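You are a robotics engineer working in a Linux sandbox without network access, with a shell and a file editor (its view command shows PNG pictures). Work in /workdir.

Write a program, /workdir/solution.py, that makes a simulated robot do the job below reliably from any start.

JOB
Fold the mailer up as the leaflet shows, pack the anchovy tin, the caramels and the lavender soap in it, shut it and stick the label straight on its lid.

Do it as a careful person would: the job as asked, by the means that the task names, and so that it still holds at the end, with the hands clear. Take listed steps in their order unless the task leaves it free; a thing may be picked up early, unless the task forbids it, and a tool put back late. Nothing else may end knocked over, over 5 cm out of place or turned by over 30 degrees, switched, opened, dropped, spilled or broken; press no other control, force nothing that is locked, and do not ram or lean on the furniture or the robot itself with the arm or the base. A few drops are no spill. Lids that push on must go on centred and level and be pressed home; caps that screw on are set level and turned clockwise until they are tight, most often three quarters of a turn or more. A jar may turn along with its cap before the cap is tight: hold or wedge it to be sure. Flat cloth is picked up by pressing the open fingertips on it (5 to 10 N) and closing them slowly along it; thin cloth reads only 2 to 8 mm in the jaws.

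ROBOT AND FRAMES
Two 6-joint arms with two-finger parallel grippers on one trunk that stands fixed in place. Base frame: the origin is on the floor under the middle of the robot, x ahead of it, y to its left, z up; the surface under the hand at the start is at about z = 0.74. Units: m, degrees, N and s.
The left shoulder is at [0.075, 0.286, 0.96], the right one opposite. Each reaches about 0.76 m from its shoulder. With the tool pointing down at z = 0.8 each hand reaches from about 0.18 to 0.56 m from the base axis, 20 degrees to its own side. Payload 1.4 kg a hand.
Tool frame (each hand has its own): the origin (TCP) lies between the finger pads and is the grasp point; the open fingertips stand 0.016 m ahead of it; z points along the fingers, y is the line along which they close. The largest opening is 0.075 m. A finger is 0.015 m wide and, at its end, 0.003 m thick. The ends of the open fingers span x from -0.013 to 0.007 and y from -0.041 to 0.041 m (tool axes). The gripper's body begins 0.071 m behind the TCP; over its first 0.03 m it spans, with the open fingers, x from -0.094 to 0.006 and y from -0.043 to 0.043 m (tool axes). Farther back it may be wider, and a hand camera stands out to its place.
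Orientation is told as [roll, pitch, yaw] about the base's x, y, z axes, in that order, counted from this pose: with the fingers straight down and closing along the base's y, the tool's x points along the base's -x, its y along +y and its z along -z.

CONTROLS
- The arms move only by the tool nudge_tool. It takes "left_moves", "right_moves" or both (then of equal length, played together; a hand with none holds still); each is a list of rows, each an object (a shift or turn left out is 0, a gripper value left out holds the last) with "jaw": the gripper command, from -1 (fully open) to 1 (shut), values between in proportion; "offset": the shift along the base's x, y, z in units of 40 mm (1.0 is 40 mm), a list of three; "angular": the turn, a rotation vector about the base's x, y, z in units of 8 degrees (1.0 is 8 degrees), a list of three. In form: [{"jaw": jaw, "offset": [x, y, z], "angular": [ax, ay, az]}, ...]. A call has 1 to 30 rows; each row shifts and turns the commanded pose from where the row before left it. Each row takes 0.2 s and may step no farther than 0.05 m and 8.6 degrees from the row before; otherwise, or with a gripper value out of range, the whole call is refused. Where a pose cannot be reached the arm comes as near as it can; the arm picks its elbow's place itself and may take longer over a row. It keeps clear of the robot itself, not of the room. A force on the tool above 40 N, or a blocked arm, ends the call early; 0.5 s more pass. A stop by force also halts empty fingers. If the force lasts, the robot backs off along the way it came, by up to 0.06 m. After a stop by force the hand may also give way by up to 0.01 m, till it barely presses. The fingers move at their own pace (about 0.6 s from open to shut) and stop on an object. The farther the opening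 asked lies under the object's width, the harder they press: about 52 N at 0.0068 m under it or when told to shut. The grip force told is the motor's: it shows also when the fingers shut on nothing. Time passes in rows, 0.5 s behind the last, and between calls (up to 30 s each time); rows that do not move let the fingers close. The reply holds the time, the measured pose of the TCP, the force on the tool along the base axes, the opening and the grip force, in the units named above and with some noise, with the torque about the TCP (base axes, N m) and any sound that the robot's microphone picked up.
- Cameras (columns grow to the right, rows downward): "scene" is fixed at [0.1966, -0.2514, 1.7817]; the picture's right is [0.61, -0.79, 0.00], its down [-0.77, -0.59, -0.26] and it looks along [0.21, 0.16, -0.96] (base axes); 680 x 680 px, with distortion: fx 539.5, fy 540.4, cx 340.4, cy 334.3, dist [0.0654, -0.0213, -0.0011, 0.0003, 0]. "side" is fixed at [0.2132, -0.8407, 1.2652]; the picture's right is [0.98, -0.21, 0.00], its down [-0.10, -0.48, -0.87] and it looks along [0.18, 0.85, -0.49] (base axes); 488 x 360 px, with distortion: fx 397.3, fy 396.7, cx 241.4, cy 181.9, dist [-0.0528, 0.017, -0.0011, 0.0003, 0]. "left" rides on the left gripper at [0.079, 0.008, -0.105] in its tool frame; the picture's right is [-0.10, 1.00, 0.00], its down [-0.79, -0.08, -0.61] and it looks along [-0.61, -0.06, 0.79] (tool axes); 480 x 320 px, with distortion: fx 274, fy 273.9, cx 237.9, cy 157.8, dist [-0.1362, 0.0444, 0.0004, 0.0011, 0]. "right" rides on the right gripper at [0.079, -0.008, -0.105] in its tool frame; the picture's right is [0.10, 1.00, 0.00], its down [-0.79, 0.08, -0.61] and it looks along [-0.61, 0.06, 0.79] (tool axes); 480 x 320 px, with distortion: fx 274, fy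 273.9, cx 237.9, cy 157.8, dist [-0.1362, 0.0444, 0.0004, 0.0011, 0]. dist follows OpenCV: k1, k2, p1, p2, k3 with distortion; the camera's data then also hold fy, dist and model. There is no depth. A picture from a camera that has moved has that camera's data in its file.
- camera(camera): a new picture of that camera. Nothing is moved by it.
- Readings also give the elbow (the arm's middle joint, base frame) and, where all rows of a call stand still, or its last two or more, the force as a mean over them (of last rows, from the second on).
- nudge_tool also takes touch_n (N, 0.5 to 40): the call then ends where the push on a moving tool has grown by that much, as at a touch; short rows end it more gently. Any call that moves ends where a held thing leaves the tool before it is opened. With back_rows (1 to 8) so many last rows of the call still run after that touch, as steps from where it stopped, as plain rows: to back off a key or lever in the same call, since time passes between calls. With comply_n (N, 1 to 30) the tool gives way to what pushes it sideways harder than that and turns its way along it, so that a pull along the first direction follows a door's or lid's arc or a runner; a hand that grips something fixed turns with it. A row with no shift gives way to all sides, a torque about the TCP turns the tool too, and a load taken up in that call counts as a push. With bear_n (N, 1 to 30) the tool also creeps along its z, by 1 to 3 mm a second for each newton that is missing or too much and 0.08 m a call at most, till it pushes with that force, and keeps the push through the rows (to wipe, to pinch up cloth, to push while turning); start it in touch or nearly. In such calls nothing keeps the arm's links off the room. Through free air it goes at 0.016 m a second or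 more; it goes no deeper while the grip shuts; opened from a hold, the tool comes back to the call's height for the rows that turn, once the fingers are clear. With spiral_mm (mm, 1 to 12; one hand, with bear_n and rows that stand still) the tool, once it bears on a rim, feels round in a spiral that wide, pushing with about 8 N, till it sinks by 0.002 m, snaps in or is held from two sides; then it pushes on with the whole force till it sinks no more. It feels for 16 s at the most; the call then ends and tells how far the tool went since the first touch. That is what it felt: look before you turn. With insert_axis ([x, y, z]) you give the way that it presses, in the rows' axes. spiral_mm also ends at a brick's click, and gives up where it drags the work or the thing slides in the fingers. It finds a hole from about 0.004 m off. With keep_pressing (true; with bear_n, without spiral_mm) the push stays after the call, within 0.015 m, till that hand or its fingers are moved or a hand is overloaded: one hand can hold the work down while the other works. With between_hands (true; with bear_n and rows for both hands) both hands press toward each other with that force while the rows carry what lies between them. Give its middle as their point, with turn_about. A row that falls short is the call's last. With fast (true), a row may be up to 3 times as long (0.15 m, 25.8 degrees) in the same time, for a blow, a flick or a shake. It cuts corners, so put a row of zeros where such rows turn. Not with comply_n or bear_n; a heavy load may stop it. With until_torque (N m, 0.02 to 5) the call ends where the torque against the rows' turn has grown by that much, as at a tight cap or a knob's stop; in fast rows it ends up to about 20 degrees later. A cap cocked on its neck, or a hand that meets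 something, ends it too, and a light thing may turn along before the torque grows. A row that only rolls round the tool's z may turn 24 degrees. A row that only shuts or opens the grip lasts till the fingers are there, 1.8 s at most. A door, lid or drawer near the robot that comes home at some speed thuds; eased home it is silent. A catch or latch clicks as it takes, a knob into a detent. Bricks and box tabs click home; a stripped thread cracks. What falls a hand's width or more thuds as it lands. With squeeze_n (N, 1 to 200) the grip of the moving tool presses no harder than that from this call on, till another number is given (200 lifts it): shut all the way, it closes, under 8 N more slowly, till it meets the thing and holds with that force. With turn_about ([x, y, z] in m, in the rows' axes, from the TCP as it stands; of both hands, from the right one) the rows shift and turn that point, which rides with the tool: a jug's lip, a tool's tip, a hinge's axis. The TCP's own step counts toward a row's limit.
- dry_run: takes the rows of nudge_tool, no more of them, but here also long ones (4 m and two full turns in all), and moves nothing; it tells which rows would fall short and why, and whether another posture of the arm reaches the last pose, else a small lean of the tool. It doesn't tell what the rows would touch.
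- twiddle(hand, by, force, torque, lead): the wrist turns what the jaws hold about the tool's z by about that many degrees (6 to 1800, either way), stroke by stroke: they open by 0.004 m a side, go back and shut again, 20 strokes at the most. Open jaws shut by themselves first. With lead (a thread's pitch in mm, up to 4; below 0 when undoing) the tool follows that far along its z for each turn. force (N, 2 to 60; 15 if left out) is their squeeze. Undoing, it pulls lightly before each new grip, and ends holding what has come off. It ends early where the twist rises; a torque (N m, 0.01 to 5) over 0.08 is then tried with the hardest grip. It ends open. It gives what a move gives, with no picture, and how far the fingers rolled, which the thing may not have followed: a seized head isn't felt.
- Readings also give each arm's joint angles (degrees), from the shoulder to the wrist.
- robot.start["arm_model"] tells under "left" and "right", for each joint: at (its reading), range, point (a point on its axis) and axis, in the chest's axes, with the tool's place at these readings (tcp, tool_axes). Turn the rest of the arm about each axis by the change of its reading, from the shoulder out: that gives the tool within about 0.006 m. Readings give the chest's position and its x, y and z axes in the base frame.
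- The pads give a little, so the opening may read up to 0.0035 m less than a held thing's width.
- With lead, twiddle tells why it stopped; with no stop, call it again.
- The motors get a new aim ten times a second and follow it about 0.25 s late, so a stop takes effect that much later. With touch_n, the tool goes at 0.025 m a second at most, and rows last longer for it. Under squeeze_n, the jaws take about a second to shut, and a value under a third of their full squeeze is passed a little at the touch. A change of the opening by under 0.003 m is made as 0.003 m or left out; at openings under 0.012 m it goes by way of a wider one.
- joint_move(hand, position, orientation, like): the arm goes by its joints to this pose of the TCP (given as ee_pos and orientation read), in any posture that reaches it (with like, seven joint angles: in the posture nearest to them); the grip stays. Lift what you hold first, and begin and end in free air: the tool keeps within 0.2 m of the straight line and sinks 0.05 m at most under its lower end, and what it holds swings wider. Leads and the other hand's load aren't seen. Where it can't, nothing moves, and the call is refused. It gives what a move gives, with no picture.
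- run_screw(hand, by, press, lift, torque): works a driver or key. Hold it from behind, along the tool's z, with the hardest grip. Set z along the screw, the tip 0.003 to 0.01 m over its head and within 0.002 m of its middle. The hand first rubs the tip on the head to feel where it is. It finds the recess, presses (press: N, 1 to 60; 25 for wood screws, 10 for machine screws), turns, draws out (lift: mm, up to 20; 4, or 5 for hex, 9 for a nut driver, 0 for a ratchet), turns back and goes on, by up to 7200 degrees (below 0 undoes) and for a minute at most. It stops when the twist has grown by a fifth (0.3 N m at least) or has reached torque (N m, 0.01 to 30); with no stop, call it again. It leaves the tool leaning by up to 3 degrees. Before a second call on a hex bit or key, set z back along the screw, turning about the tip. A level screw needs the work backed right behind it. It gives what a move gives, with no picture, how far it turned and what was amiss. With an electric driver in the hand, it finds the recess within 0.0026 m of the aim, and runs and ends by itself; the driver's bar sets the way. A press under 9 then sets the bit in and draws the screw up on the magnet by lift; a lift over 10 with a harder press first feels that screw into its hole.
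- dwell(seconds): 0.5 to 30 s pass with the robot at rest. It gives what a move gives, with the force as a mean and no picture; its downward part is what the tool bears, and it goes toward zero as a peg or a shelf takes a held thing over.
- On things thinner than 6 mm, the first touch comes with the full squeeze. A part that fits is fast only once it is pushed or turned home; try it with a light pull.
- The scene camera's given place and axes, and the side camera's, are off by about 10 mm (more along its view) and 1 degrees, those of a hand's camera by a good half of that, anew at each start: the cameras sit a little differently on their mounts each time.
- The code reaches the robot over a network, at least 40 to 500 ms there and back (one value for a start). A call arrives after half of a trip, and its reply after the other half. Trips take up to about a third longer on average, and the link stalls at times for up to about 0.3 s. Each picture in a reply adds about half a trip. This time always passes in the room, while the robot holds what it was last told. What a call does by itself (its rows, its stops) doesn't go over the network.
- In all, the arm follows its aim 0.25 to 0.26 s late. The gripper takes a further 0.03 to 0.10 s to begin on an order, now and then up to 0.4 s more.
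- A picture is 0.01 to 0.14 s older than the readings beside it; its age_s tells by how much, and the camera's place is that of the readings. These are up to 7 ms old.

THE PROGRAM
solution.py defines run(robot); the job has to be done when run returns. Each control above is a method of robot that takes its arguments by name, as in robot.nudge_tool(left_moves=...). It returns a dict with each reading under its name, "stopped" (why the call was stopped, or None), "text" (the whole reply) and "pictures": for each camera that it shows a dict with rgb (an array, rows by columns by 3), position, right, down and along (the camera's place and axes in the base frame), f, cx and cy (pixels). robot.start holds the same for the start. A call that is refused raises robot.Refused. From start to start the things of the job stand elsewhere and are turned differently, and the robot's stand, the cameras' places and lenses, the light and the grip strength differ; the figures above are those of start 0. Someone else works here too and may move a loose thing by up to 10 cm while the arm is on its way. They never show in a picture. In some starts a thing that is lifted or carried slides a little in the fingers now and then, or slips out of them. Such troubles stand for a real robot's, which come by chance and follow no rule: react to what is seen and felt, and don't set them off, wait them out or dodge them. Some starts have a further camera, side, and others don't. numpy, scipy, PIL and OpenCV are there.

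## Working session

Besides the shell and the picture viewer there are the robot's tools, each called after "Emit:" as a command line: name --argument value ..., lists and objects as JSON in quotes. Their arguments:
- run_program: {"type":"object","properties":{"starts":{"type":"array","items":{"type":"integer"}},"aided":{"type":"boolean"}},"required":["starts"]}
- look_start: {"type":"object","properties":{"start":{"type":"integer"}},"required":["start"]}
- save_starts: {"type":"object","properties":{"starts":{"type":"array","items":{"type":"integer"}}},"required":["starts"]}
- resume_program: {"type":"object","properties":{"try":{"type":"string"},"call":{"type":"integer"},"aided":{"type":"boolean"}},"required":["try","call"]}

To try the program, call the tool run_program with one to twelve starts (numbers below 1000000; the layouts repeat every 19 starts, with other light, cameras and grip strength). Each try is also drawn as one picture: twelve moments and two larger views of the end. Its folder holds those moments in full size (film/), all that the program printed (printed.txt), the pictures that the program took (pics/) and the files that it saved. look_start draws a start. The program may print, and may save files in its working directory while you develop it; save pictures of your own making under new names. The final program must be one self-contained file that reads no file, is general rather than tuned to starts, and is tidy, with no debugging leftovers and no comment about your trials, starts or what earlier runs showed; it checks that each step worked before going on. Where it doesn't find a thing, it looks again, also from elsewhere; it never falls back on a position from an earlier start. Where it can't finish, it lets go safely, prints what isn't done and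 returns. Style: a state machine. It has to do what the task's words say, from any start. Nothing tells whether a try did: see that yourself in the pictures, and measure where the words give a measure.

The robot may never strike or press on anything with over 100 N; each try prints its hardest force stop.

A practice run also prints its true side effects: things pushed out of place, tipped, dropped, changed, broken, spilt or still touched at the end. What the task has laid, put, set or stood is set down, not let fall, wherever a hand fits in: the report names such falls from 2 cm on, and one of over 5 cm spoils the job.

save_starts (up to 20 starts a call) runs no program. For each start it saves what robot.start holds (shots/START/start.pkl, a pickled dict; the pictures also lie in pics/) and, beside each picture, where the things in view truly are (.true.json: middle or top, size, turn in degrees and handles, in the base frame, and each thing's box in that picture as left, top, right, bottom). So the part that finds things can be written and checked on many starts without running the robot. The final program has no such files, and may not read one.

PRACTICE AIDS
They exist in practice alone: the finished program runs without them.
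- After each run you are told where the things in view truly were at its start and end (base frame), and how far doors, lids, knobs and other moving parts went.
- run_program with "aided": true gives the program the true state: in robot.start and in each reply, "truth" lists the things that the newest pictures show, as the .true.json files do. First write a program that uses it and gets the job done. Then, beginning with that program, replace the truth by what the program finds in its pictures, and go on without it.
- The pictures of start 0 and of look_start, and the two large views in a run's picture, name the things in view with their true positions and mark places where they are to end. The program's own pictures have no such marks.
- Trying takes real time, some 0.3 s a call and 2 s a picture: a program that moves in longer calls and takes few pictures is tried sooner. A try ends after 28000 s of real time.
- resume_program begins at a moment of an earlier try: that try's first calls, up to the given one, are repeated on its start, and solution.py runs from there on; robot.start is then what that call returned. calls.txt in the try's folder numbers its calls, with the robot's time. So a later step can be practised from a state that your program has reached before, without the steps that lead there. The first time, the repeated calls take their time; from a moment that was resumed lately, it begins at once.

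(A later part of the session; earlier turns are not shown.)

```bash
cd /workdir; wc -l src/*.py; cat src/e_fold.py
```

```text
   473 src/a_motion.py
    72 src/b_mailer.py
   124 src/c_room.py
   417 src/c_sight.py
   312 src/d_base.py
   445 src/e_fold.py
   190 src/f_pack.py
   206 src/g_lid.py
   299 src/h_plan.py
   163 src/z_job.py
  2701 total


# ---------------------------------------------------------------- folding

def pad(R, facing, opening=0.075):
    """The inner corner of that fingertip whose pad faces the given way."""
    return SPINE - np.array([0, opening / 2, 0]) * np.sign(R[:, 1] @ facing)


def behind_edge(T, edge, R, tip, depth):
    """The tool pose in which a finger lies against an edge of the panel T and reaches behind it."""
    along = R[:, 2] - max(0.0, R[:, 2] @ T[:3, 2]) * T[:3, 2]
    return tip_at(place(T, edge) + depth * unit(along), R, tip)


FLANK = np.array([-0.016, 0, 0.004])  # a point on the fingers' slanting edge
PALM = np.array([0.005, 0, -0.071])  # the edge of the gripper's body, between the fingers


class Folder(Worker):
    """The moves that fold the mailer up. The hand that is named works; the other holds."""

    def __init__(self, hands):
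        super().__init__(hands)
        self.locked, self.folds, self.holder = set(), {}, None

    def hold(self, hand, x, y, R, force=20.0, height=0.1, raised=0.0):
        """Press the mailer down with the shut fingers, at a spot that may be raised by so much till then."""
        self.approach(hand, tip_at([x, y, 0.015 + raised], R), height, SHUT)
        self.holder = hand
        self.go(hand, tip_at([x, y, CARD], R), step=0.005, push=-3 * UP)
        self.bear_down(hand, force)

    def bear_down(self, hand, force, rows=3):
        """Press down with a force, or with less where the joints' friction brings its reading near the robot's limit."""
        self.press(hand, -0.7 * force * UP, rows)
        self.press(hand, -min(force, 0.7 * force + 31 - length(self.hands[hand].force)) * UP)

    @staticmethod
    def on_side(hand, x, twist, lean=43):
        """The pose in which the shut fingers lie on top of a finished side."""
        return tip_at([x, SIDE[hand] * 0.092, 0.067], rz(-SIDE[hand] * twist) @ sided(hand, 90, 0, -lean), FLANK)

    def hold_side(self, hand, twist=8.0, x=-0.004):
        """Hold the mailer down by a side: on the flat strip, or on the top once it is rolled."""
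        if hand not in self.locked:
            return self.hold(hand, -0.008, SIDE[hand] * 0.142, sided(hand, 30, 4, -33), 22)
        self.approach(hand, shifted(self.on_side(hand, x, twist), 0.013 * UP), 0.10, SHUT)
        self.hands[hand].contact, self.holder = FLANK, hand
        self.go(hand, self.on_side(hand, x, twist), step=0.004, push=-2 * UP)
        self.bear_down(hand, 20, 7)

    def let_go(self, hand, height=0.1):
        """Ease the push, lift the fingers off, and draw them back along their length if their tips were pressing."""
        arm = self.hands[hand]
        self.press(hand, -2 * UP, 4)
        if arm.contact is FLANK:
            self.hands.go(hand, shifted(arm.goal, 0.03 * UP), step=0.008)
            arm.contact = TIP
            return
        here = arm.pose
        back = -here[:3, 2] / max(0.5, -here[2, 2])
        self.hands.go(hand, shifted(here, 0.012 * UP), step=0.006)
        self.hands.go(hand, shifted(here, 0.012 * UP + (height - 0.012) * back))

    def reach_edge(self, hand, edge, inward, R, force):
        """Set an open finger on the table beside a flat panel and push its pad against the cut edge.

        Gives the height at which the fingertip reads there.
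        """
        arm = self.hands[hand]
        arm.contact = tip = pad(R, inward)
        for down in (3.0, 4.5, 6.0):
            self.go(hand, tip_at(edge - 0.011 * inward + 0.008 * UP, R, tip), step=0.008, rest=1, free=True)
            self.go(hand, tip_at(edge - 0.008 * inward, R, tip), step=0.003, push=-3 * UP, rest=1)
            ground = np.clip(place(arm.pose, tip)[2] - TABLE, -0.004, 0.005)
            self.trace("down", hand, tip)
            self.go(hand, tip_at(edge + ground * UP, R, tip), step=0.002, push=(2 + down / 2) * inward - down * UP)
            self.press(hand, force * inward - down * UP)
            self.trace("edge", hand, tip)
            if place(arm.pose, tip)[2] - TABLE < ground + 0.0006:
                break
            self.press(hand, -1.0 * UP)
        self.press(hand, force * inward + 0.5 * UP)
        return ground

    def swing(self, hand, crease, goal, station, force=0.0, most=10.0, step=6.0, gain=150.0, rows=3):
        """Turn a crease to an angle; station(angle) gives the pose, the way the panel moves and a further push.

        The push that the crease needs is found on the way, from how far the fingertip trails, and is given
        back; None tells that the finger has slipped off the edge against which it pushed.
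        """
        arm, start = self.hands[hand], self.angles[crease]
        marks = np.linspace(start, goal, int(abs(goal - start) / step) + 2)
        for last, mark in zip(marks, marks[1:]):
            poses, normals, pushes = zip(*[station(a) for a in np.linspace(last, mark, rows + 1)[1:]])
            self.angles[crease] = mark
            for _ in range(3):
                self.follow({hand: poses}, pushes={hand: [p + force * n for p, n in zip(pushes, normals)]})
                miss = (place(arm.goal, arm.contact) - place(arm.pose, arm.contact)) @ self.box[:3, :3]
                self.trace(f"swing {mark:.0f} force {force:.1f}", hand, arm.contact)
                if length(pushes[-1]) > 5 and miss @ unit(pushes[-1]) < -0.022:
                    return None
                lag = miss @ normals[-1]
                spent, force = force >= most, np.clip(force + gain * lag, 0.0, most)
                if lag < 0.006 or spent or not gain:
                    break
                poses, normals, pushes = poses[-1:] * 2, normals[-1:] * 2, pushes[-1:] * 2
        return force

    def set_crease(self, hand, crease, station, force, seconds=8.0):
        """Hold a fold till it has set, and ease it back to where it will rest."""
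        fold = self.folds[crease] = self.angles[crease]
        self.hands.call("dwell", seconds=seconds)
        self.trace("held", hand, self.hands[hand].contact)
        rest = 0.62 * (fold - 5)
        angles = np.linspace(fold, rest - 4, int((fold - rest) / 6) + 2)[1:]
        poses, normals, _ = zip(*[station(a) for a in angles])
        self.angles[crease] = rest
        self.follow({hand: poses}, pushes={hand: [n * force * max(0.0, (a - rest) / (fold - rest) - 0.3) for a, n in zip(angles, normals)]})

    def pry(self, hand, crease, station, lift, step):
        """Lift a flat panel by the grip of a pad on its cut edge, so far that it stays a little raised."""
        self.swing(hand, crease, step / 2, station, 0.5, gain=0, rows=7)
        if self.swing(hand, crease, lift, station, 2.0, gain=0, step=2 * step, rows=7) is None:
            station(1.0)
            self.angles[crease] = 1.0
        else:
            self.hands.call("dwell", seconds=3)
            self.swing(hand, crease, 10, station, 0.0, gain=0, step=2 * step, rows=5)

    def leave(self, hand, away, distance=0.04):
        """Move off a panel, and back along the fingers."""
        arm = self.hands[hand]
        off = shifted(arm.goal, self.box[:3, :3] @ away)
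        self.hands.go(hand, off, shifted(off, -distance * off[:3, 2]), step=0.015)
        arm.contact = TIP

    # ------------------------------------------------------------ front and back

    def crease_walls(self, hand):
        """Crease the back wall by lifting all that lies before it, and the front wall on the way down."""
        s, helper = SIDE[hand], OTHER[hand]
        edge, ground = np.array([-0.1208, s * 0.036, 0.0]), 0.0

        def lifted(a):
            return inverse(folded({"back": a})["back"])

        def prying(a):
            T, R = lifted(a), sided(hand, -97, 5, -15)
            return tip_at(place(T, edge) + ground * UP, R, pad(R, AHEAD)), T[:3, 2], 8 * T[:3, 0]

        def resting(a):
            T, R = lifted(a), sided(hand, -92, 24, -24)
            return behind_edge(T, edge, R, pad(R, AHEAD), 0.018), T[:3, 2], T[:3, 0] * np.interp(a, [20, 50], [2.5, 0])

        def on_floor(a):
            return tip_at(place(lifted(a), [0.015, -s * 0.02, CARD + 0.001]), sided(helper, np.interp(a, [10, 35], [-20, -65]), 0, -32))

        bent = self.angles["back"]
        self.approach(hand, shifted(prying(0)[0] if bent < 5 else resting(bent)[0], [-0.012 - 0.0003 * bent, 0, 0.03]), 0.06, OPEN)
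        self.hold(helper, 0.092, -s * 0.02, sided(helper, -72, -5, -40), 20, 0.08, 0.0008 * bent * (self.sight.root == "floor"))
        self.sight.root = "back"
        for lift in (38, 42, 44):
            if self.angles["back"] < 5:
                self.angles["back"] = 0.0
                ground = self.reach_edge(hand, edge, AHEAD, prying(0)[0][:3, :3], 8)
                self.pry(hand, "back", prying, lift, 7)
                self.leave(hand, -0.012 * AHEAD, 0.0)
                self.check({("back",): (0, 24)})
        self.expect(self.angles["back"] >= 5, "the front edge of the blank didn't come up")
        first = self.angles["back"] = max(self.angles["back"] - 1, 7)
        self.go(hand, shifted(resting(first)[0], [-0.02, 0, 0]), step=0.01, rest=1, free=True)
        self.hands[hand].contact = pad(resting(first)[0][:3, :3], AHEAD)
        self.go(hand, resting(first)[0], step=0.004, push=resting(first)[2])
        self.press(helper, -14 * UP)
        force = self.swing(hand, "back", 72, resting, 1.0, most=3, step=8, gain=50, rows=4)
        self.set_crease(hand, "back", resting, force, 6)

        rest = self.angles["back"]
        self.let_go(helper, 0.06)
        self.go(helper, shifted(on_floor(rest), 0.02 * UP), on_floor(rest), step=0.015, rest=1)
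        down = np.linspace(rest, 7, 12)
        self.follow({helper: [on_floor(a) for a in down], hand: [resting(a - 1)[0] for a in down]})
        self.trace("tipped", hand, self.hands[hand].contact)
        self.sight.root, self.angles["front"] = "floor", 20.0
        station = self.front_station(hand, 0.036, 3.0, 0.075)
        pose, normal, push = station(20)
        self.follow({helper: line(on_floor(7), on_floor(0), 0.0012), hand: [pose] * 5}, pushes={helper: -22 * UP, hand: push + 2 * normal})
        self.trace("pressed", hand, self.hands[hand].contact)
        self.swing(hand, "front", 40, station, 2.5, most=8, step=5, gain=150)
        self.press(helper, -15 * UP)
        force = self.swing(hand, "front", 70, station, 2.5, most=5, step=8, gain=100)
        self.set_crease(hand, "front", station, force, 5)
        self.leave(hand, -0.008 * AHEAD, 0.03)
        self.let_go(helper, 0.08)

    @staticmethod
    def front_station(hand, y, along, opening):
        def station(a):
            T = folded({"front": a})["front"]
            R = sided(hand, np.interp(a, [70, 150], [-92, -102]), np.interp(a, [60, 110, 150], [24, 12, 17]), -22)
            edge = [np.interp(a, [110, 150], [-0.1208, -0.114]), SIDE[hand] * y, 0]
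            return behind_edge(T, edge, R, pad(R, AHEAD, opening), 0.015), T[:3, 2], T[:3, 0] * np.interp(a, [25, 55], [along, 0])
        return station

    def overfold_front(self, hand, fold):
        """Push the front wall far over, so that it springs back to upright."""
        helper, station = OTHER[hand], self.front_station(hand, 0.06, 1.5, 0.04)
        self.hold(helper, 0.018, SIDE[helper] * 0.083, sided(helper, 90, 5, -33), 18)
        self.approach(hand, shifted(station(self.angles["front"])[0], [-0.012, 0, 0]), 0.09, jaws_at(0.04))
        self.hands[hand].contact = pad(station(0)[0][:3, :3], AHEAD, 0.04)
        force = self.swing(hand, "front", fold, station, 1.0, most=5, step=10, gain=100)
        self.set_crease(hand, "front", station, force)
        self.leave(hand, -0.012 * AHEAD)
        self.let_go(helper, 0.08)

    def overfold_back(self, hand, fold):
        """Push the back wall over by a wing of the lid, and farther on by the foot of the lid."""
        s, helper = SIDE[hand], OTHER[hand]

        def station(a):
            T = folded({**self.angles, "back": a})["lid"]
            R = sided(hand, 30, np.interp(a, [45, 80], [16, 3]), np.interp(a, [60, 110], [-58, -45]))
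            return behind_edge(T, [0.185, s * 0.14, 0], R, SPINE, np.interp(a, [35, 60, 102, 130], [0.016, 0.025, 0.03, 0.08])), T[:3, 2], np.zeros(3)

        if fold < 110:
            self.hold(helper, -0.025, -s * 0.045, sided(helper, -90, 16, -28), 15)
        else:
            self.hold_side(helper)
        self.approach(hand, shifted(station(self.angles["back"] - 6)[0], s * 0.045 * LEFT), 0.05, SHUT)
        self.go(hand, station(self.angles["back"] - 6)[0], step=0.015, rest=1, free=True)
        self.trace("behind", hand, SPINE)
        self.hands[hand].contact = SPINE
        force = self.swing(hand, "back", fold, station, 0.5, most=5, step=8, gain=80)
        self.set_crease(hand, "back", station, force)
        self.go(hand, tip_at(place(station(self.angles["back"] - 6)[0], TIP) + s * 0.05 * LEFT, sided(hand, 30, 16, -50)))
        self.hands[hand].contact = TIP
        self.let_go(helper, 0.08)

    # ------------------------------------------------------------ ears

    def fold_ear(self, hand, end, fold):
        """Push an ear round low down, where the push hardly moves its wall."""
        s, ear, helper = SIDE[hand], f"{hand} {end} ear", OTHER[hand]
        x, swings = {"front": (-0.075, [(58, 20, -13), (60, 16, -18), (50, 16, -17)]),
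                     "back": (0.075, [(40, -12, -30), (52, 12, -31), (62, 20, -29)])}[end]

        def station(a):
            T = folded({**self.angles, ear: a})[ear]
            R = sided(hand, *[np.interp(a, [0, 70, 145], k) for k in zip(*swings)])
            return tip_at(place(T, [x, s * 0.138, -0.005]), R), T[:3, 2], np.zeros(3)

        self.hold_side(helper)
        self.approach(hand, shifted(station(self.angles[ear] - 18)[0], [0, 0.04 * s, 0.02]), 0.05, SHUT)
        self.go(hand, station(self.angles[ear] - 18)[0], step=0.012, rest=1, free=True)
        force = self.swing(hand, ear, fold, station, 0.7, most=3, step=10, gain=80)
        self.set_crease(hand, ear, station, min(force, 1.2))
        self.leave(hand, -0.012 * station(self.angles[ear])[1], 0.08)
        self.let_go(helper)

    # ------------------------------------------------------------ sides

    def bend_side(self, hand, outer, roll):
        """Take a side strip to be bent so; gives the pose of its inner wall."""
        self.angles.update({hand + " outer": outer, hand + " top": roll / 2, hand + " inner": roll / 2})
        return folded(self.angles)[hand + " inner"]

    def strip_end(self, hand):
        """How high the end of a side strip stands."""
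        return place(folded(self.angles)[hand + " inner"], [0, SIDE[hand] * 0.227, 0])[2]

    def pry_side(self, hand):
        """Lift the end of a flat strip by its cut edge, far enough for it to stay a little raised."""
        s, ground = SIDE[hand], 0.0
        edge, inward, R = np.array([-0.014, s * 0.227, 0.0]), -s * LEFT, sided(hand, 4, 21, -5)

        def prying(a):
            end = place(self.bend_side(hand, 1, 2 * a), edge)
            chord = unit(np.array([edge[0], s * 0.0983, 0]) - end)
            return tip_at(end + ground * UP, R, pad(R, inward)), s * np.cross(chord, AHEAD), chord * np.interp(a, [15, 25], [9, 7])

        self.approach(hand, shifted(prying(0)[0], -0.012 * inward + 0.03 * UP), 0.06, OPEN)
        ground = self.reach_edge(hand, edge, inward, R, 9)
        self.angles[hand + " inner"] = 0.0
        self.pry(hand, hand + " inner", prying, 19, 4.5)
        self.leave(hand, -0.015 * inward, 0.0)
        self.check({(hand + " top", hand + " inner"): (0, 22)})

    def raise_side(self, hand):
        """Get a finger under the raised end of a strip, pinch it, and crease its outer wall."""
        s, arm, helper = SIDE[hand], self.hands[hand], OTHER[hand]
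        edge, inward, opening = np.array([-0.005, s * 0.227, 0.0]), -s * LEFT, 0.05

        def under(k):
            T = self.bend_side(hand, outer + k * (18 - outer), roll + k * (24 - roll))
            R = sided(hand, 0, 15, np.interp(k, [0, 1], [-32, -42]))
            depth = min(0.03, (place(T, edge)[2] - 0.003) / -R[2, 2])
            return behind_edge(T, edge, R, pad(R, inward, opening), depth), T[:3, 2], -s * T[:3, 1]

        def pinched(*bends):
            T = self.bend_side(hand, *bends)
            return tip_at(place(T, [-0.002, s * 0.197, CARD / 2]), T[:3, :3] @ rx(-s * 90) @ aim(0, 20, 0))

        self.hold(helper, 0.025, -s * 0.032, sided(helper, -99, 22, -27), 24)
        for _ in range(3):
            if self.strip_end(hand) < 0.011:
                self.pry_side(hand)
        self.expect(self.strip_end(hand) >= 0.011, f"the end of the {hand} strip didn't come up")
        outer, roll = self.angles[hand + " outer"], self.angles[hand + " top"] + self.angles[hand + " inner"]
        first = under(0)[0]
        if length(place(self.box @ first, TIP) - arm.tip) > 0.07:
            self.approach(hand, shifted(first, -0.025 * inward + 0.02 * UP), 0.06, jaws_at(opening))
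        self.go(hand, shifted(first, -0.025 * inward + 0.002 * UP), step=0.01, jaw=jaws_at(opening), rest=1, free=True)
        arm.contact = pad(first[:3, :3], inward, opening)
        self.go(hand, first, step=0.005, push=1.5 * inward)
        self.trace("under", hand, arm.contact)
        for k in (0.33, 0.66, 1.0):
            pose, normal, push = under(k)
            self.go(hand, pose, step=0.006, push=push + 1.2 * normal)
        arm.contact = TIP
        self.go(hand, pinched(25, 27), step=0.004, jaw=SHUT, squeeze_n=20, rest=4)
        self.trace(f"pinched {arm.opening}", hand)
        for stops in (np.linspace((25, 27), (55, 16), 8), np.linspace((55, 16), (86, 8), 8)):
            self.follow({hand: [pinched(*a) for a in stops[1:]]}, pushes={hand: 1.5 * inward})
        self.hands.call("dwell", seconds=6)
        self.trace("held", hand)
        self.follow({hand: [pinched(*a) for a in np.linspace((86, 8), (50, 16), 8)[1:]]})
        self.hands.grip(hand, jaws_at(0.03), squeeze_n=200)
        self.leave(hand, np.zeros(3), 0.05)
        self.let_go(helper)

    def draw_ears(self, hand, twist):
        """Lay the fingers across the top edges of the ears and draw them to the middle: that pulls their walls upright.

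        Walls that lean out put their ears in the way of the sides.
        """
        s, R = SIDE[hand], rz(-SIDE[hand] * twist) @ sided(hand, 90, 0, -46)
        # For each stroke: the push, and its stops as the place ahead and up, the opening and the roll toward the back.
        strokes = [(8, [(-0.046, 0.063, 0.0, 0), (-0.029, 0.059, 0.0, 0)]),
                   (18, [(0.006, 0.065, 0.074, 2), (0.001, 0.058, 0.046, 5), (0.001, 0.057, 0.046, -2)])]

        def over(x, z, _, roll):
            return tip_at([x, s * 0.101, z], ry(roll) @ R, FLANK)

        self.approach(hand, shifted(over(*strokes[0][1][0]), 0.012 * UP), 0.10, SHUT)
        self.hands[hand].contact, self.holder = FLANK, hand
        for force, stops in strokes[int(self.angles["front"] > 87):]:
            self.go(hand, shifted(over(*stops[0]), 0.012 * UP), step=0.01, jaw=jaws_at(stops[0][2]), rest=2, free=True)
            self.go(hand, over(*stops[0]), step=0.004, push=-2 * UP)
            self.press(hand, -0.7 * force * UP)
            for last, stop in zip(stops, stops[1:]):
                path = np.linspace(last, stop, 11 if last is stops[0] else 3)[1:]
                self.follow({hand: [over(*k) for k in path]}, {hand: jaws_at(path[:, 2])}, {hand: -force * UP}, rest=2)
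                self.trace("drawn", hand, FLANK)
            if stops is strokes[0][1]:
                self.go(hand, shifted(over(*stops[-1]), 0.012 * UP), step=0.004)
        self.hands.call("dwell", seconds=25)
        self.angles.update(front=87.0, back=86.0)
        self.let_go(hand)

    def roll_side(self, hand, twist):
        """One open finger turns the inner wall over and down while the other backs the outer wall; then they pinch the side."""
        s, helper = SIDE[hand], OTHER[hand]
        # For each stop: the place of each fingertip outward and up (mm), the push outward and up (N), their place ahead and their lean.
        stops = [[172, 64, 211, 25, 0, 0, -8, 24], [150, 76, 189, 37, -0.7, 0.3, -8, 24], [122, 81, 161, 46, -1.2, 0.1, -8, 24],
                 [93, 80, 131, 46, -2.2, -1.2, -8, 24], [84, 73, 118, 44, -3, -6, -8, 24], [81, 66, 108, 42, -4, -10, -8, 24],
                 [77, 55, 103, 38, -3, -10, -8, 26], [74, 43, 103, 34, -1, -6, -6, 28], [75, 31, 103, 30, 0, -3, 4, 34]]

        def station(stop):
            lead, trail = np.array([[stop[6], s * stop[0], stop[1]], [stop[6], s * stop[2], stop[3]]]) / 1000
            R = rx(-s * np.degrees(np.arctan2(stop[1] - stop[3], stop[2] - stop[0]))) @ aim(0, stop[7], 0)
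            return tip_at((lead + trail) / 2, R), jaws_at(min(0.075, length(lead - trail))), [0, s * stop[4], stop[5]]

        if self.angles[hand + " top"] + self.angles[hand + " inner"] > 70:
            stops[1:7] = [[150, 82, 183, 46, 0, 0, -8, 24], [112, 79, 141, 44, -0.3, 0, -8, 24], [92, 77, 115, 48, -1, 0, -8, 24],
                          [83, 74, 103, 50, -1.5, -0.5, -8, 24], [81, 66, 102, 46, -1, -3, -8, 24], [78, 58, 102, 44, -1, -6, -8, 26]]
        if helper not in self.locked:
            self.draw_ears(helper, twist)
        self.hold_side(helper, twist)
        first = station(stops[0])[0]
        self.approach(hand, shifted(first, [0, s * 0.035, 0.02]), 0.05, OPEN)
        self.go(hand, first, rest=1, free=True)
        self.hands.heard = ""
        for last, stop in zip(stops, stops[1:]):
            poses, jaws, pushes = zip(*[station(k) for k in np.linspace(last, stop, 5)[1:]])
            self.follow({hand: poses}, {hand: jaws}, {hand: pushes}, squeeze_n=200)
            self.trace(f"rolled {stop[:4]} {self.hands[hand].opening}", hand)
            lag = (place(self.hands[hand].goal, TIP) - self.hands[hand].tip) @ self.box[:3, 1:3]
            self.expect(length(lag) < 0.02, f"the {hand} strip has caught on something")
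        self.bend_side(hand, 90, 180)
        for squeeze in (10, 15):
            if hand not in self.locked:
                self.lock_side(hand, squeeze)
        self.hands.grip(hand, jaws_at(0.03), squeeze_n=200)
        self.go(hand, *[station(stops[k])[0] for k in (-3, 3, 2)], step=0.012, jaw=jaws_at(0.04))
        self.let_go(helper)
        if hand not in self.locked:
            self.angles.update({hand + " outer": 52.0, hand + " top": 34.0, hand + " inner": 70.0})

    def lock_side(self, hand, squeeze):
        """Tilt the hand that pinches a side till its palm presses on the top, and the tabs click into their slots.

        A firm pinch brings the tabs over the slots, a light one keeps them there, and the open jaws let them slide home.
        """
        s, arm, helper = SIDE[hand], self.hands[hand], OTHER[hand]
        inward, hold = -s * LEFT, self.hands[helper].push

        def over(z, roll):
            return tip_at([-0.028, s * 0.094, z], rx(s * roll) @ aim(0, 48, 0), PALM)

        self.go(hand, shifted(over(0.081, 0), 0.01 * inward), step=0.004, jaw=jaws_at(0.038), push=-UP, squeeze_n=200)
        arm.contact = PALM
        self.go(hand, shifted(over(0.073, 0), 0.01 * inward), step=0.002, push=-20 * UP, rest=15)
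        self.trace(f"pressed 10 {arm.opening} {arm.force}", hand, PALM)
        self.go(hand, shifted(over(0.079, 0), 0.01 * inward), step=0.002, push=-UP)
        self.go(hand, over(0.081, 0), step=0.002, jaw=SHUT, squeeze_n=30, rest=6)
        self.trace(f"pinched {arm.opening}", hand, PALM)
        self.hands.grip(hand, jaws_at(0.016), squeeze_n=200)
        self.go(hand, over(0.080, 4), step=0.002, jaw=SHUT, squeeze_n=squeeze, rest=7)
        self.trace(f"pinched {arm.opening}", hand, PALM)
        try:
            for force in (10, 17, 24):
                self.go(hand, over(0.075, 5), step=0.002, push=force * (0.1 * inward - UP), rest=3)
                self.trace(f"pressed {force} {arm.opening} {arm.force}", hand, PALM)
                if "click" in self.hands.heard:
                    break
            self.go(hand, over(0.074, 9), step=0.002, push=14 * (0.15 * inward - UP), rest=1)
            for force in (14, 20, 26, 31, 35):
                self.go(hand, over(0.073, 9), step=0.002, push=force * (0.1 * inward - UP), rest=4, jaw=jaws_at(0.016), squeeze_n=200)
                self.trace(f"pressed {force} {arm.opening} {arm.force}", hand, PALM)
                if "click" in self.hands.heard and force > 22:
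                    break
        except Overload:
            self.hands.press(helper, hold)
        if "click" in self.hands.heard:
            self.lock(hand)
        self.press(hand, -2 * UP, 6)
        arm.contact = TIP

    def lock(self, side):
        """A side that is locked holds its ears and the front and back walls square."""
        self.locked.add(side)
        self.square |= {"front", "back"} | {f"{side} {part}" for part in ("outer", "top", "inner", "front ear", "back ear")}
        self.angles.update(dict.fromkeys(self.square, 90.0))
```

```bash
cd /workdir; cat src/a_motion.py
```

```text
import re
from collections import Counter, namedtuple
from contextlib import suppress
from types import SimpleNamespace

import numpy as np
import cv2
from scipy.spatial.transform import Rotation

HANDS = ("left", "right")
SIDE = {"left": 1.0, "right": -1.0}
OTHER = {"left": "right", "right": "left"}
TABLE = 0.74
OPEN, SHUT = -1.0, 1.0


class Trouble(Exception):
    """A step that could not be done."""


class Overload(Trouble):
    """The robot has stopped a move that pushed too hard."""


# ---------------------------------------------------------------- geometry

def length(v):
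    return np.linalg.norm(v, axis=-1)


def unit(v):
    v = np.asarray(v, float)
    return v / length(v)[..., None]


def turn(v):
    """Rotation matrix of a rotation vector."""
    return cv2.Rodrigues(np.asarray(v, float))[0]


def rx(degrees):
    return turn([np.radians(degrees), 0, 0])


def ry(degrees):
    return turn([0, np.radians(degrees), 0])


def rz(degrees):
    return turn([0, 0, np.radians(degrees)])


def frame(p=(0, 0, 0), R=np.eye(3)):
    T = np.eye(4)
    T[:3, :3] = R
    T[:3, 3] = p
    return T


def inverse(T):
    return frame(-T[:3, :3].T @ T[:3, 3], T[:3, :3].T)


def place(T, points):
    """Points as moved by a pose, or by each of a stack of poses."""
    shift = T[..., :3, 3] if T.ndim == 2 or np.ndim(points) == 1 else T[..., None, :3, 3]
    return np.asarray(points, float) @ np.swapaxes(T[..., :3, :3], -1, -2) + shift


def gap(A, B):
    """Shift and rotation vector that lead from pose B to pose A."""
    R = A[:3, :3] @ B[:3, :3].T
    axis = np.array([R[2, 1] - R[1, 2], R[0, 2] - R[2, 0], R[1, 0] - R[0, 1]]) / 2
    sine = np.sqrt(axis @ axis)
    angle = np.arctan2(sine, (np.trace(R) - 1) / 2)
    if angle > 3.0:
        return np.r_[A[:3, 3] - B[:3, 3], Rotation.from_matrix(R).as_rotvec()]
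    return np.r_[A[:3, 3] - B[:3, 3], axis * (angle / sine if sine > 1e-9 else 1.0)]


def moved(T, step):
    return frame(T[:3, 3] + step[:3], turn(step[3:]) @ T[:3, :3])


def shifted(T, shift):
    return frame(T[:3, 3] + shift, T[:3, :3])


def wrap(degrees, period=360.0):
    return (degrees + period / 2) % period - period / 2


def heading(T):
    return np.degrees(np.arctan2(T[1, 0], T[0, 0]))


def on_table(x, y, yaw):
    return frame([x, y, TABLE], rz(yaw))


DOWN = np.diag([-1.0, 1.0, -1.0])
TIP = np.array([0.001, 0.0, 0.016])


def aim(yaw=0.0, ahead=0.0, leftward=0.0):
    """Tool axes: fingers down, turned by yaw, then swung so that they point ahead and to the left."""
    return turn(np.radians([leftward, -ahead, 0])) @ rz(yaw) @ DOWN


def tip_at(point, R, tip=TIP):
    """The tool pose that puts a point of the tool, by default its tip, on a point."""
    return frame(np.asarray(point, float) - R @ tip, R)


def attitude(R):
    """The angles of aim that give these tool axes."""
    axis = np.cross([0, 0, -1.0], R[:, 2])
    sine = np.linalg.norm(axis)
    swing = axis * (np.arctan2(sine, -R[2, 2]) / sine if sine > 1e-9 else 1.0)
    return np.array([heading(turn(-swing) @ R @ DOWN), -np.degrees(swing[1]), np.degrees(swing[0])])


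def line(A, B, step=0.03, swing=5.0):
    """Poses from A to B with the tip on a straight line; the wrist never turns round the back."""
    a, b = place(A, TIP), place(B, TIP)
    first, change = attitude(A[:3, :3]), attitude(B[:3, :3]) - attitude(A[:3, :3])
    n = int(max(1, np.ceil(np.linalg.norm(b - a) / step), np.ceil(np.linalg.norm(change * [0.7, 1, 1]) / swing)))
    return [tip_at(a + (b - a) * k / n, aim(*(first + change * k / n))) for k in range(1, n + 1)]


# ---------------------------------------------------------------- arms

JOINTS = [0, 1, 3, 4, 5, 6]
WRIST = np.array([-0.044, 0.0, -0.1663, 1.0])  # where the last two axes meet, in the tool's frame
FRICTION = np.radians([0.35, 1.35, 1.15, 0.85, 0.8, 0.85])
SAG = np.radians([0.0, 0.0, 0.3, -0.1, 0.0, 0.0])
STIFFNESS = np.array([80.0, 80, 80, 10, 10, 10])
WRIST_SAG = np.radians([0, 0, 0, 1.0, 1.5, 0])
# Errors of an arm: joint zeros, gear ratios, give under weight, backlash, foot, camera mount.
ERROR_SIZES = np.r_[[0.03] * 6, [0.012] * 6, [0, 0.002, 0.003, 0.01, 0.01, 0], [0.002] * 6,
                    [0.003] * 3, [0.006] * 3, [0.005] * 3, [0.01] * 3] + 1e-9


class Arm:
    """Kinematics of one arm, its calibration, and the state of its command."""

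    contact = TIP
    adrift = False
    leash = 0.078  # a tool that ends a call much farther than this from its command, unless it pushes hard, counts as blocked

    def __init__(self, name, start):
        model, chest = start["arm_model"][name], np.array(start["chest position"])
        self.name = name
        self.zero = np.radians(model["at"])[JOINTS]
        self.limits = np.radians(model["range"])[JOINTS]
        self.points = np.array(model["point"])[JOINTS] + chest
        self.axes = np.array([unit(model["axis"][j]) for j in JOINTS])
        self.lines = np.stack([np.c_[self.points, np.ones(6)], np.c_[self.axes, np.zeros(6)]], -1)
        self.twists = np.zeros((6, 4, 4))
        self.twists[:, :3, :3] = np.cross(self.axes[:, None], -np.eye(3))
        self.twists[:, :3, 3] = np.cross(self.points, self.axes)
        self.tool = frame(model["tcp"] + chest, Rotation.from_matrix(np.transpose(model["tool_axes"])).as_matrix())
        self.middle = np.radians([30, 35, 85, 55, 90, 0])
        self.errors = np.zeros(len(ERROR_SIZES))
        self.lead = np.c_[-SAG, FRICTION]
        self.doubt = np.tile(np.eye(2) * np.radians(0.4) ** 2, (6, 1, 1))
        self.read(start)
        self.restart()

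    def chain(self, q):
        """The tool's pose, and a point and the direction of each joint's axis; q may be a stack."""
        angles = (q - self.zero)[..., None, None]
        turns = np.eye(4) + np.sin(angles) * self.twists + (1 - np.cos(angles)) * (self.twists @ self.twists)
        for j in range(1, 6):
            turns[..., j, :, :] = turns[..., j - 1, :, :] @ turns[..., j, :, :]
        lines = turns @ self.lines
        return turns[..., 5, :, :] @ self.tool, lines[..., :3, 0], lines[..., :3, 1]

    def posture(self, T):
        """The joints, elbow up, for a stack of poses; beyond its reach the elbow comes out below zero."""
        T = inverse(self.foot(self.errors)) @ T
        s, z = SIDE[self.name], T[..., :3, 2]
        wrist = T[..., :3, :] @ WRIST - [0.06, s * 0.3, 0.96]
        swing = np.arctan2(wrist[..., 1], wrist[..., 0])
        ahead = np.stack([np.cos(swing), np.sin(swing), 0 * swing], -1)
        across = np.stack([-np.sin(swing), np.cos(swing), 0 * swing], -1)
        pitch = np.arctan2(-z[..., 2], (z * ahead).sum(-1))
        out = (wrist * ahead).sum(-1) - 0.02 - 0.074 * np.cos(pitch)
        up = wrist[..., 2] + 0.074 * np.sin(pitch)
        upper, fore, kink = 0.264, np.hypot(0.245, 0.06), np.arctan2(0.06, 0.245)
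        cosine = (out ** 2 + up ** 2 - upper ** 2 - fore ** 2) / (2 * upper * fore)
        bend = np.arccos(np.clip(cosine, -1, 1))
        shoulder = np.arctan2(out, up) - np.arctan2(fore * np.sin(bend), upper + fore * np.cos(bend))
        elbow = bend + kink - 3 * np.maximum(cosine - 1, 0)
        top = ahead * np.sin(pitch)[..., None] + np.cos(pitch)[..., None] * [0, 0, 1.0]
        roll = np.arctan2((T[..., :3, 1] * top).sum(-1), -(T[..., :3, 0] * top).sum(-1))
        sway = np.arcsin(np.clip((z * across).sum(-1), -1, 1))
        return np.stack([-s * swing, shoulder, elbow, pitch - shoulder - elbow + np.pi / 2, np.pi / 2 + s * sway, -s * roll], -1)

    def jacobian(self, q):
        T, points, axes = self.chain(q)
        r = T[:3, 3] - points
        return T, np.vstack([(axes[:, [1, 2, 0]] * r[:, [2, 0, 1]] - axes[:, [2, 0, 1]] * r[:, [1, 2, 0]]).T, axes.T])

    def weight(self, q):
        """Rough torque of the arm's weight about each joint."""
        T, points, axes = self.chain(q)
        centres = np.vstack([points[0], (points[1:5] + points[2:6]) / 2, place(T, [-0.035, 0, -0.11])])
        masses = 9.81 * np.array([0, 1.4, 1.0, 0.45, 0.4, 0.7])
        moments = np.cumsum((centres * masses[:, None])[::-1], 0)[::-1] - points * np.cumsum(masses[::-1])[::-1, None]
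        return axes[:, 1] * moments[:, 0] - axes[:, 0] * moments[:, 1]

    def joint_errors(self, errors, q, weight, play):
        return errors[:6] + errors[6:12] * (q - self.middle) + errors[12:18] * weight + errors[18:24] * play

    @staticmethod
    def foot(errors):
        return frame(errors[24:27], turn(errors[27:30]))

    def true_pose(self, errors, q, weight, play):
        return self.foot(errors) @ self.chain(q + self.joint_errors(errors, q, weight, play))[0]

    def recalibrate(self, errors):
        """Take new errors; the arm stays where it is."""
        self.errors = errors
        self.goal = self.true_pose(errors, self.goal_q, self.weight(self.goal_q), 0)

    def solve(self, T):
        """Joint readings at which the tool truly has the pose T."""
        q, T = self.posture(T), inverse(self.foot(self.errors)) @ T
        if self.room(q) > -10:
            now, J = self.jacobian(q)
            q = q + np.linalg.solve(J.T @ J + 1e-6 * np.eye(6), J.T @ gap(T, now))
        return q - self.joint_errors(self.errors, q - self.errors[:6], self.weight(q), 0)

    def room(self, q):
        """Degrees left to the nearest joint limit, or to the stretched elbow."""
        return np.degrees(np.minimum(np.minimum(q - self.limits[:, 0], self.limits[:, 1] - q).min(-1), q[..., 2] - np.radians(20)))

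    def slack(self, q):
        """Room (m) to the end of the reach and to the joints' limits, where a degree counts as 3 mm."""
        return np.minimum((self.room(q - self.errors[:6]) - 2.5) * 0.003, 0.516 * (1 - np.cos((q[..., 2] - 0.24) / 2)) - 0.008)

    def read(self, reply):
        R = Rotation.from_euler("xyz", reply[self.name + "_orientation"], degrees=True).as_matrix() @ DOWN
        self.read_pose = frame(reply[self.name + "_ee_pos"], R)
        q = np.radians(reply[self.name + "_joint angles"])[JOINTS]
        T, J = self.jacobian(q)
        trust = np.array([10, 10, 10, 1, 1, 1.0])
        J = J * trust[:, None]
        self.q = q + np.linalg.solve(J.T @ J + np.eye(6), J.T @ (gap(self.read_pose, T) * trust))
        self.opening = reply[self.name + "_opening"]
        self.force = np.array(reply[self.name + "_ft_force"])

    @property
    def pose(self):
        return self.true_pose(self.errors, self.q, self.weight(self.q), self.play)

    @property
    def tip(self):
        return place(self.pose, TIP)

    def restart(self):
        """Take the command to stand where the arm is."""
        self.command, self.goal_q = self.read_pose.copy(), self.q.copy()
        self.play, self.push, self.before = np.zeros(6), np.zeros(3), self.q.copy()
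        self.goal = self.pose

    def wanted(self):
        return self.goal_q - self.errors[18:24] * self.play

    def order(self, last=True):
        """The command that leads the joints by their friction, their sag and the push that is asked.

        The last of a call leads less where it has to; friction then keeps the push up.
        """
        q, push = self.wanted(), length(self.push)
        lead = self.lead[:, 0] + self.play * self.lead[:, 1] - WRIST_SAG * self.weight(q)
        give = self.levers(q).T @ self.push / STIFFNESS
        shares, (T, J) = np.linspace(0, 1, 41), self.jacobian(q)
        trails = (lead + np.outer(shares, give)) @ J[:3].T
        allowed = length(trails) < 0.048 + 0.0037 * push
        if last:
            allowed &= length(trails + (T - self.goal)[:3, 3]) < self.leash + 0.004 * max(0.0, push - 8)
        give *= shares[allowed].max(initial=0.0)
        return self.chain(np.clip(q + lead + give, self.limits[:, 0] + 0.04, self.limits[:, 1] - 0.04))[0]

    def levers(self, q):
        T, points, axes = self.chain(q)
        return np.cross(axes, place(T, self.contact) - points).T

    def felt(self):
        """The force with which the tip pushes, from how far the joints are held back."""
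        levers = self.levers(self.q)
        torque = (self.wanted() - self.q) * STIFFNESS + levers.T @ self.push
        trust = 1 / (FRICTION * STIFFNESS)
        return np.linalg.lstsq(levers.T * trust[:, None], torque * trust, rcond=None)[0]

    def plan(self, path, push=None):
        """The commands for a path of true poses; push is one force to ramp to, or one for each pose."""
        push = np.zeros(3) if push is None else np.asarray(push, float)
        pushes = push if push.ndim == 2 else np.linspace(self.push, push, len(path) + 1)[1:]
        joints, commands = [self.solve(T) for T in path], []
        if self.room(np.array(joints)).min() < min(1.5, self.room(self.goal_q) - 0.5):
            raise Trouble(f"the {self.name} hand can't reach {np.round(path[-1][:3, 3], 3)}")
        for T, q, self.push in zip(path, joints, pushes):
            self.play = np.clip(self.play + (q - self.goal_q) / np.radians(0.15), -1, 1)
            self.goal, self.goal_q = T, q
            commands.append(self.order(last=False))
        return commands if np.allclose(commands[-1], self.order()) else commands + commands[-1:] + [self.order()]

    def learn(self):
        """After a move in free air: refine by how much each joint has to be led."""
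        miss, went = self.wanted() - self.q, self.q - self.before
        drift = np.radians(0.04 + 0.15 * min(1.0, np.abs(went).max() / 0.3)) ** 2
        for j in range(6):
            self.doubt[j] += np.eye(2) * drift
            sliding = went[j] * self.play[j] > np.radians(0.15)
            if abs(self.play[j]) > 0.9 and (sliding or miss[j] * self.play[j] > 0) and abs(miss[j]) < 0.05:
                row = np.array([1.0, self.play[j]])
                gain = self.doubt[j] @ row / (row @ self.doubt[j] @ row + np.radians(0.13) ** 2)
                self.lead[j] = np.clip(self.lead[j] + gain * miss[j], [-0.017, 0.0], [0.017, 0.044])
                self.doubt[j] -= np.outer(gain, row @ self.doubt[j])

    def correct(self):
        """The command that takes up what the joints still lack."""
        miss = self.wanted() - self.q
        self.play = np.where(np.abs(miss) > np.radians([0.1, 0.15, 0.15, 0.25, 0.25, 0.4]), np.sign(miss), self.play)
        return self.order()

    def miss(self):
        return gap(self.goal, self.pose)


class Hands:
    """Moves both arms along paths of true tool poses."""

    carrying = False

    def __init__(self, robot):
        self.robot = robot
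        self.arms = {h: Arm(h, robot.start) for h in HANDS}
        self.reply = robot.start
        self.heard = ""

    def __getitem__(self, hand):
        return self.arms[hand]

    def call(self, tool, **arguments):
        reply = getattr(self.robot, tool)(**arguments)
        self.heard += "".join(row for row in reply["text"].splitlines() if row.startswith("heard"))
        if "left_ee_pos" in reply:
            self.reply = reply
            for arm in self.arms.values():
                arm.read(reply)
        return reply

    def send(self, commands, jaws=None, free=False, **options):
        """Play lists of commands, one for each hand that moves; free says that they end in free air."""
        count = max(len(c) for c in commands.values())
        commands = {h: [self[h].command] + c + c[-1:] * (count - len(c)) for h, c in commands.items()}
        jaws = {h: np.pad(np.atleast_1d(j), (0, count), "edge") for h, j in (jaws or {}).items() if j is not None}
        rows = []
        for k in range(count):
            steps = {h: gap(c[k + 1], c[k]) for h, c in commands.items()}
            parts = int(max(max(length(s[:3]) / 0.048, length(s[3:]) / 0.145) for s in steps.values())) + 1
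            rows += [{h: (s / parts, {"jaw": float(jaws[h][k])} if h in jaws else {}) for h, s in steps.items()}] * parts
        for h in commands:
            self[h].before = self[h].q.copy()
        while rows:
            played = self.play(rows[:30], **options)
            if played is None:
                if max(length(gap(c[-1], self[h].command) * [1, 1, 1, 0.2, 0.2, 0.2]) for h, c in commands.items()) > 0.04:
                    raise Trouble("an arm fell short of its path")
                break
            rows = rows[played:]
        for h in commands:
            if free and not self[h].adrift:
                self[h].learn()

    def play(self, rows, **options):
        """Play rows, each a step and a jaw for the hands that move. Gives how many are done, or None if one fell short.

        Card that springs from between the fingers stops the arms, and so does a push that takes too long a lead;
        they then take up their commands again.
        """
        reply = self.call("nudge_tool", **{h + "_moves": [{"offset": (row[h][0][:3] / 0.04).tolist(), **row[h][1],
                                                           "angular": (np.degrees(row[h][0][3:]) / 8).tolist()} for row in rows]
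                                           for h in rows[0]}, **options)
        stop = reply["stopped"]
        short = re.search(r"(\w+) hand out of reach.*?row (\d+).*?short by ([\d.]+) m", reply["text"])
        last = re.search(r"row (\d+)", stop or "")
        played = int(last[1] if last else short[2] if short else len(rows))
        for h in rows[0]:
            for k, row in enumerate(rows[:played], 1):
                lost = float(short[3]) if short and short[1] == h and k == played else 0.0
                self[h].command = moved(self[h].command, row[h][0] * max(0.0, 1 - lost / (length(row[h][0][:3]) + 1e-9)))
        for h, arm in self.arms.items():
            arm.adrift |= bool(stop or short and h in rows[0])
        strained = [arm for h, arm in self.arms.items() if f"({h} hand): the arm was blocked" in (stop or "")
                    and played == len(rows) < 30 and length(arm.push) > 4 and arm.leash > 0.06]
        if stop and not strained and (self.carrying or "left the tool" not in stop):
            for arm in self.arms.values():
                arm.restart()
            raise (Overload if "passed its limit" in stop else Trouble)(stop)
        if stop:
            for arm in strained:
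                arm.leash -= 0.007
                arm.command = arm.order()
            commands = {h: [arm.command] * 2 for h, arm in self.arms.items()}
            for arm in self.arms.values():
                arm.command = arm.read_pose.copy()
            self.send(commands)
        return None if short and not stop else played

    def ease(self, hand):
        """Take the lead out of the command: the hand stays where it is, and pushes no more."""
        arm, command = self[hand], self[hand].command
        arm.restart()
        arm.command = command
        self.send({hand: line(command, arm.order(), 0.015) + [arm.order()] * 2})

    def anchor(self, hand):
        """In free air: make sure that the command stands where it is thought to."""
        arm = self[hand]
        angles = Rotation.from_matrix(arm.command[:3, :3] @ DOWN).as_euler("xyz", degrees=True)
        try:
            self.call("joint_move", hand=hand, position=arm.command[:3, 3].tolist(), orientation=angles.tolist(),
                      like=self.reply[hand + "_joint angles"])
            arm.adrift = False
        except self.robot.Refused:
            arm.adrift = True

    def follow(self, paths, jaws=None, rest=0, pushes=None, **options):
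        commands = {h: self[h].plan(path, (pushes or {}).get(h)) for h, path in paths.items()}
        self.send({h: c + c[-1:] * rest for h, c in commands.items()}, jaws, **options)

    def go(self, hand, *poses, step=0.03, jaw=None, rest=0, push=None, **options):
        """Straight lines through the poses, slowly over the last stretch."""
        path = [self[hand].goal]
        for T in poses:
            path += line(path[-1], T, step)
        path[-1:] = line(path[-2], path[-1], 0.0101)
        self.follow({hand: path[1:]}, {hand: jaw}, rest, {hand: push}, **options)

    def press(self, hand, push, rows=3):
        """Stay, and push with this force."""
        self.follow({hand: [self[hand].goal] * rows}, pushes={hand: push})

    def settle(self, hand, within=0.0012, tries=3):
        """In free air: correct the command till the tip is where it should be."""
        arm = self[hand]
        for _ in range(tries):
            miss = arm.miss()
            if np.linalg.norm(miss[:3]) < within and np.linalg.norm(miss[3:]) < 0.015:
                break
            self.send({hand: [arm.correct()] * 2}, free=True)

    def limber(self):
        """Rock all joints a little, to learn their friction."""
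        middle = {h: np.clip(arm.goal_q, arm.limits[:, 0] + 0.12, arm.limits[:, 1] - 0.12) for h, arm in self.arms.items()}
        for sign in (1, -1, 1, -1):
            paths = {}
            for h, arm in self.arms.items():
                end = middle[h] + sign * np.radians([2, 2, -2, 2, 2, 2])
                paths[h] = [arm.true_pose(arm.errors, q, arm.weight(q), 0) for q in np.linspace(arm.goal_q, end, 5)[1:]]
            self.follow(paths, rest=1, free=True)

    def grip(self, hand, jaw, **options):
        self.send({hand: [self[hand].command] * 2}, {hand: jaw}, **options)

    def picture(self, camera):
        return self.call("camera", camera=camera)["pictures"][camera]
```

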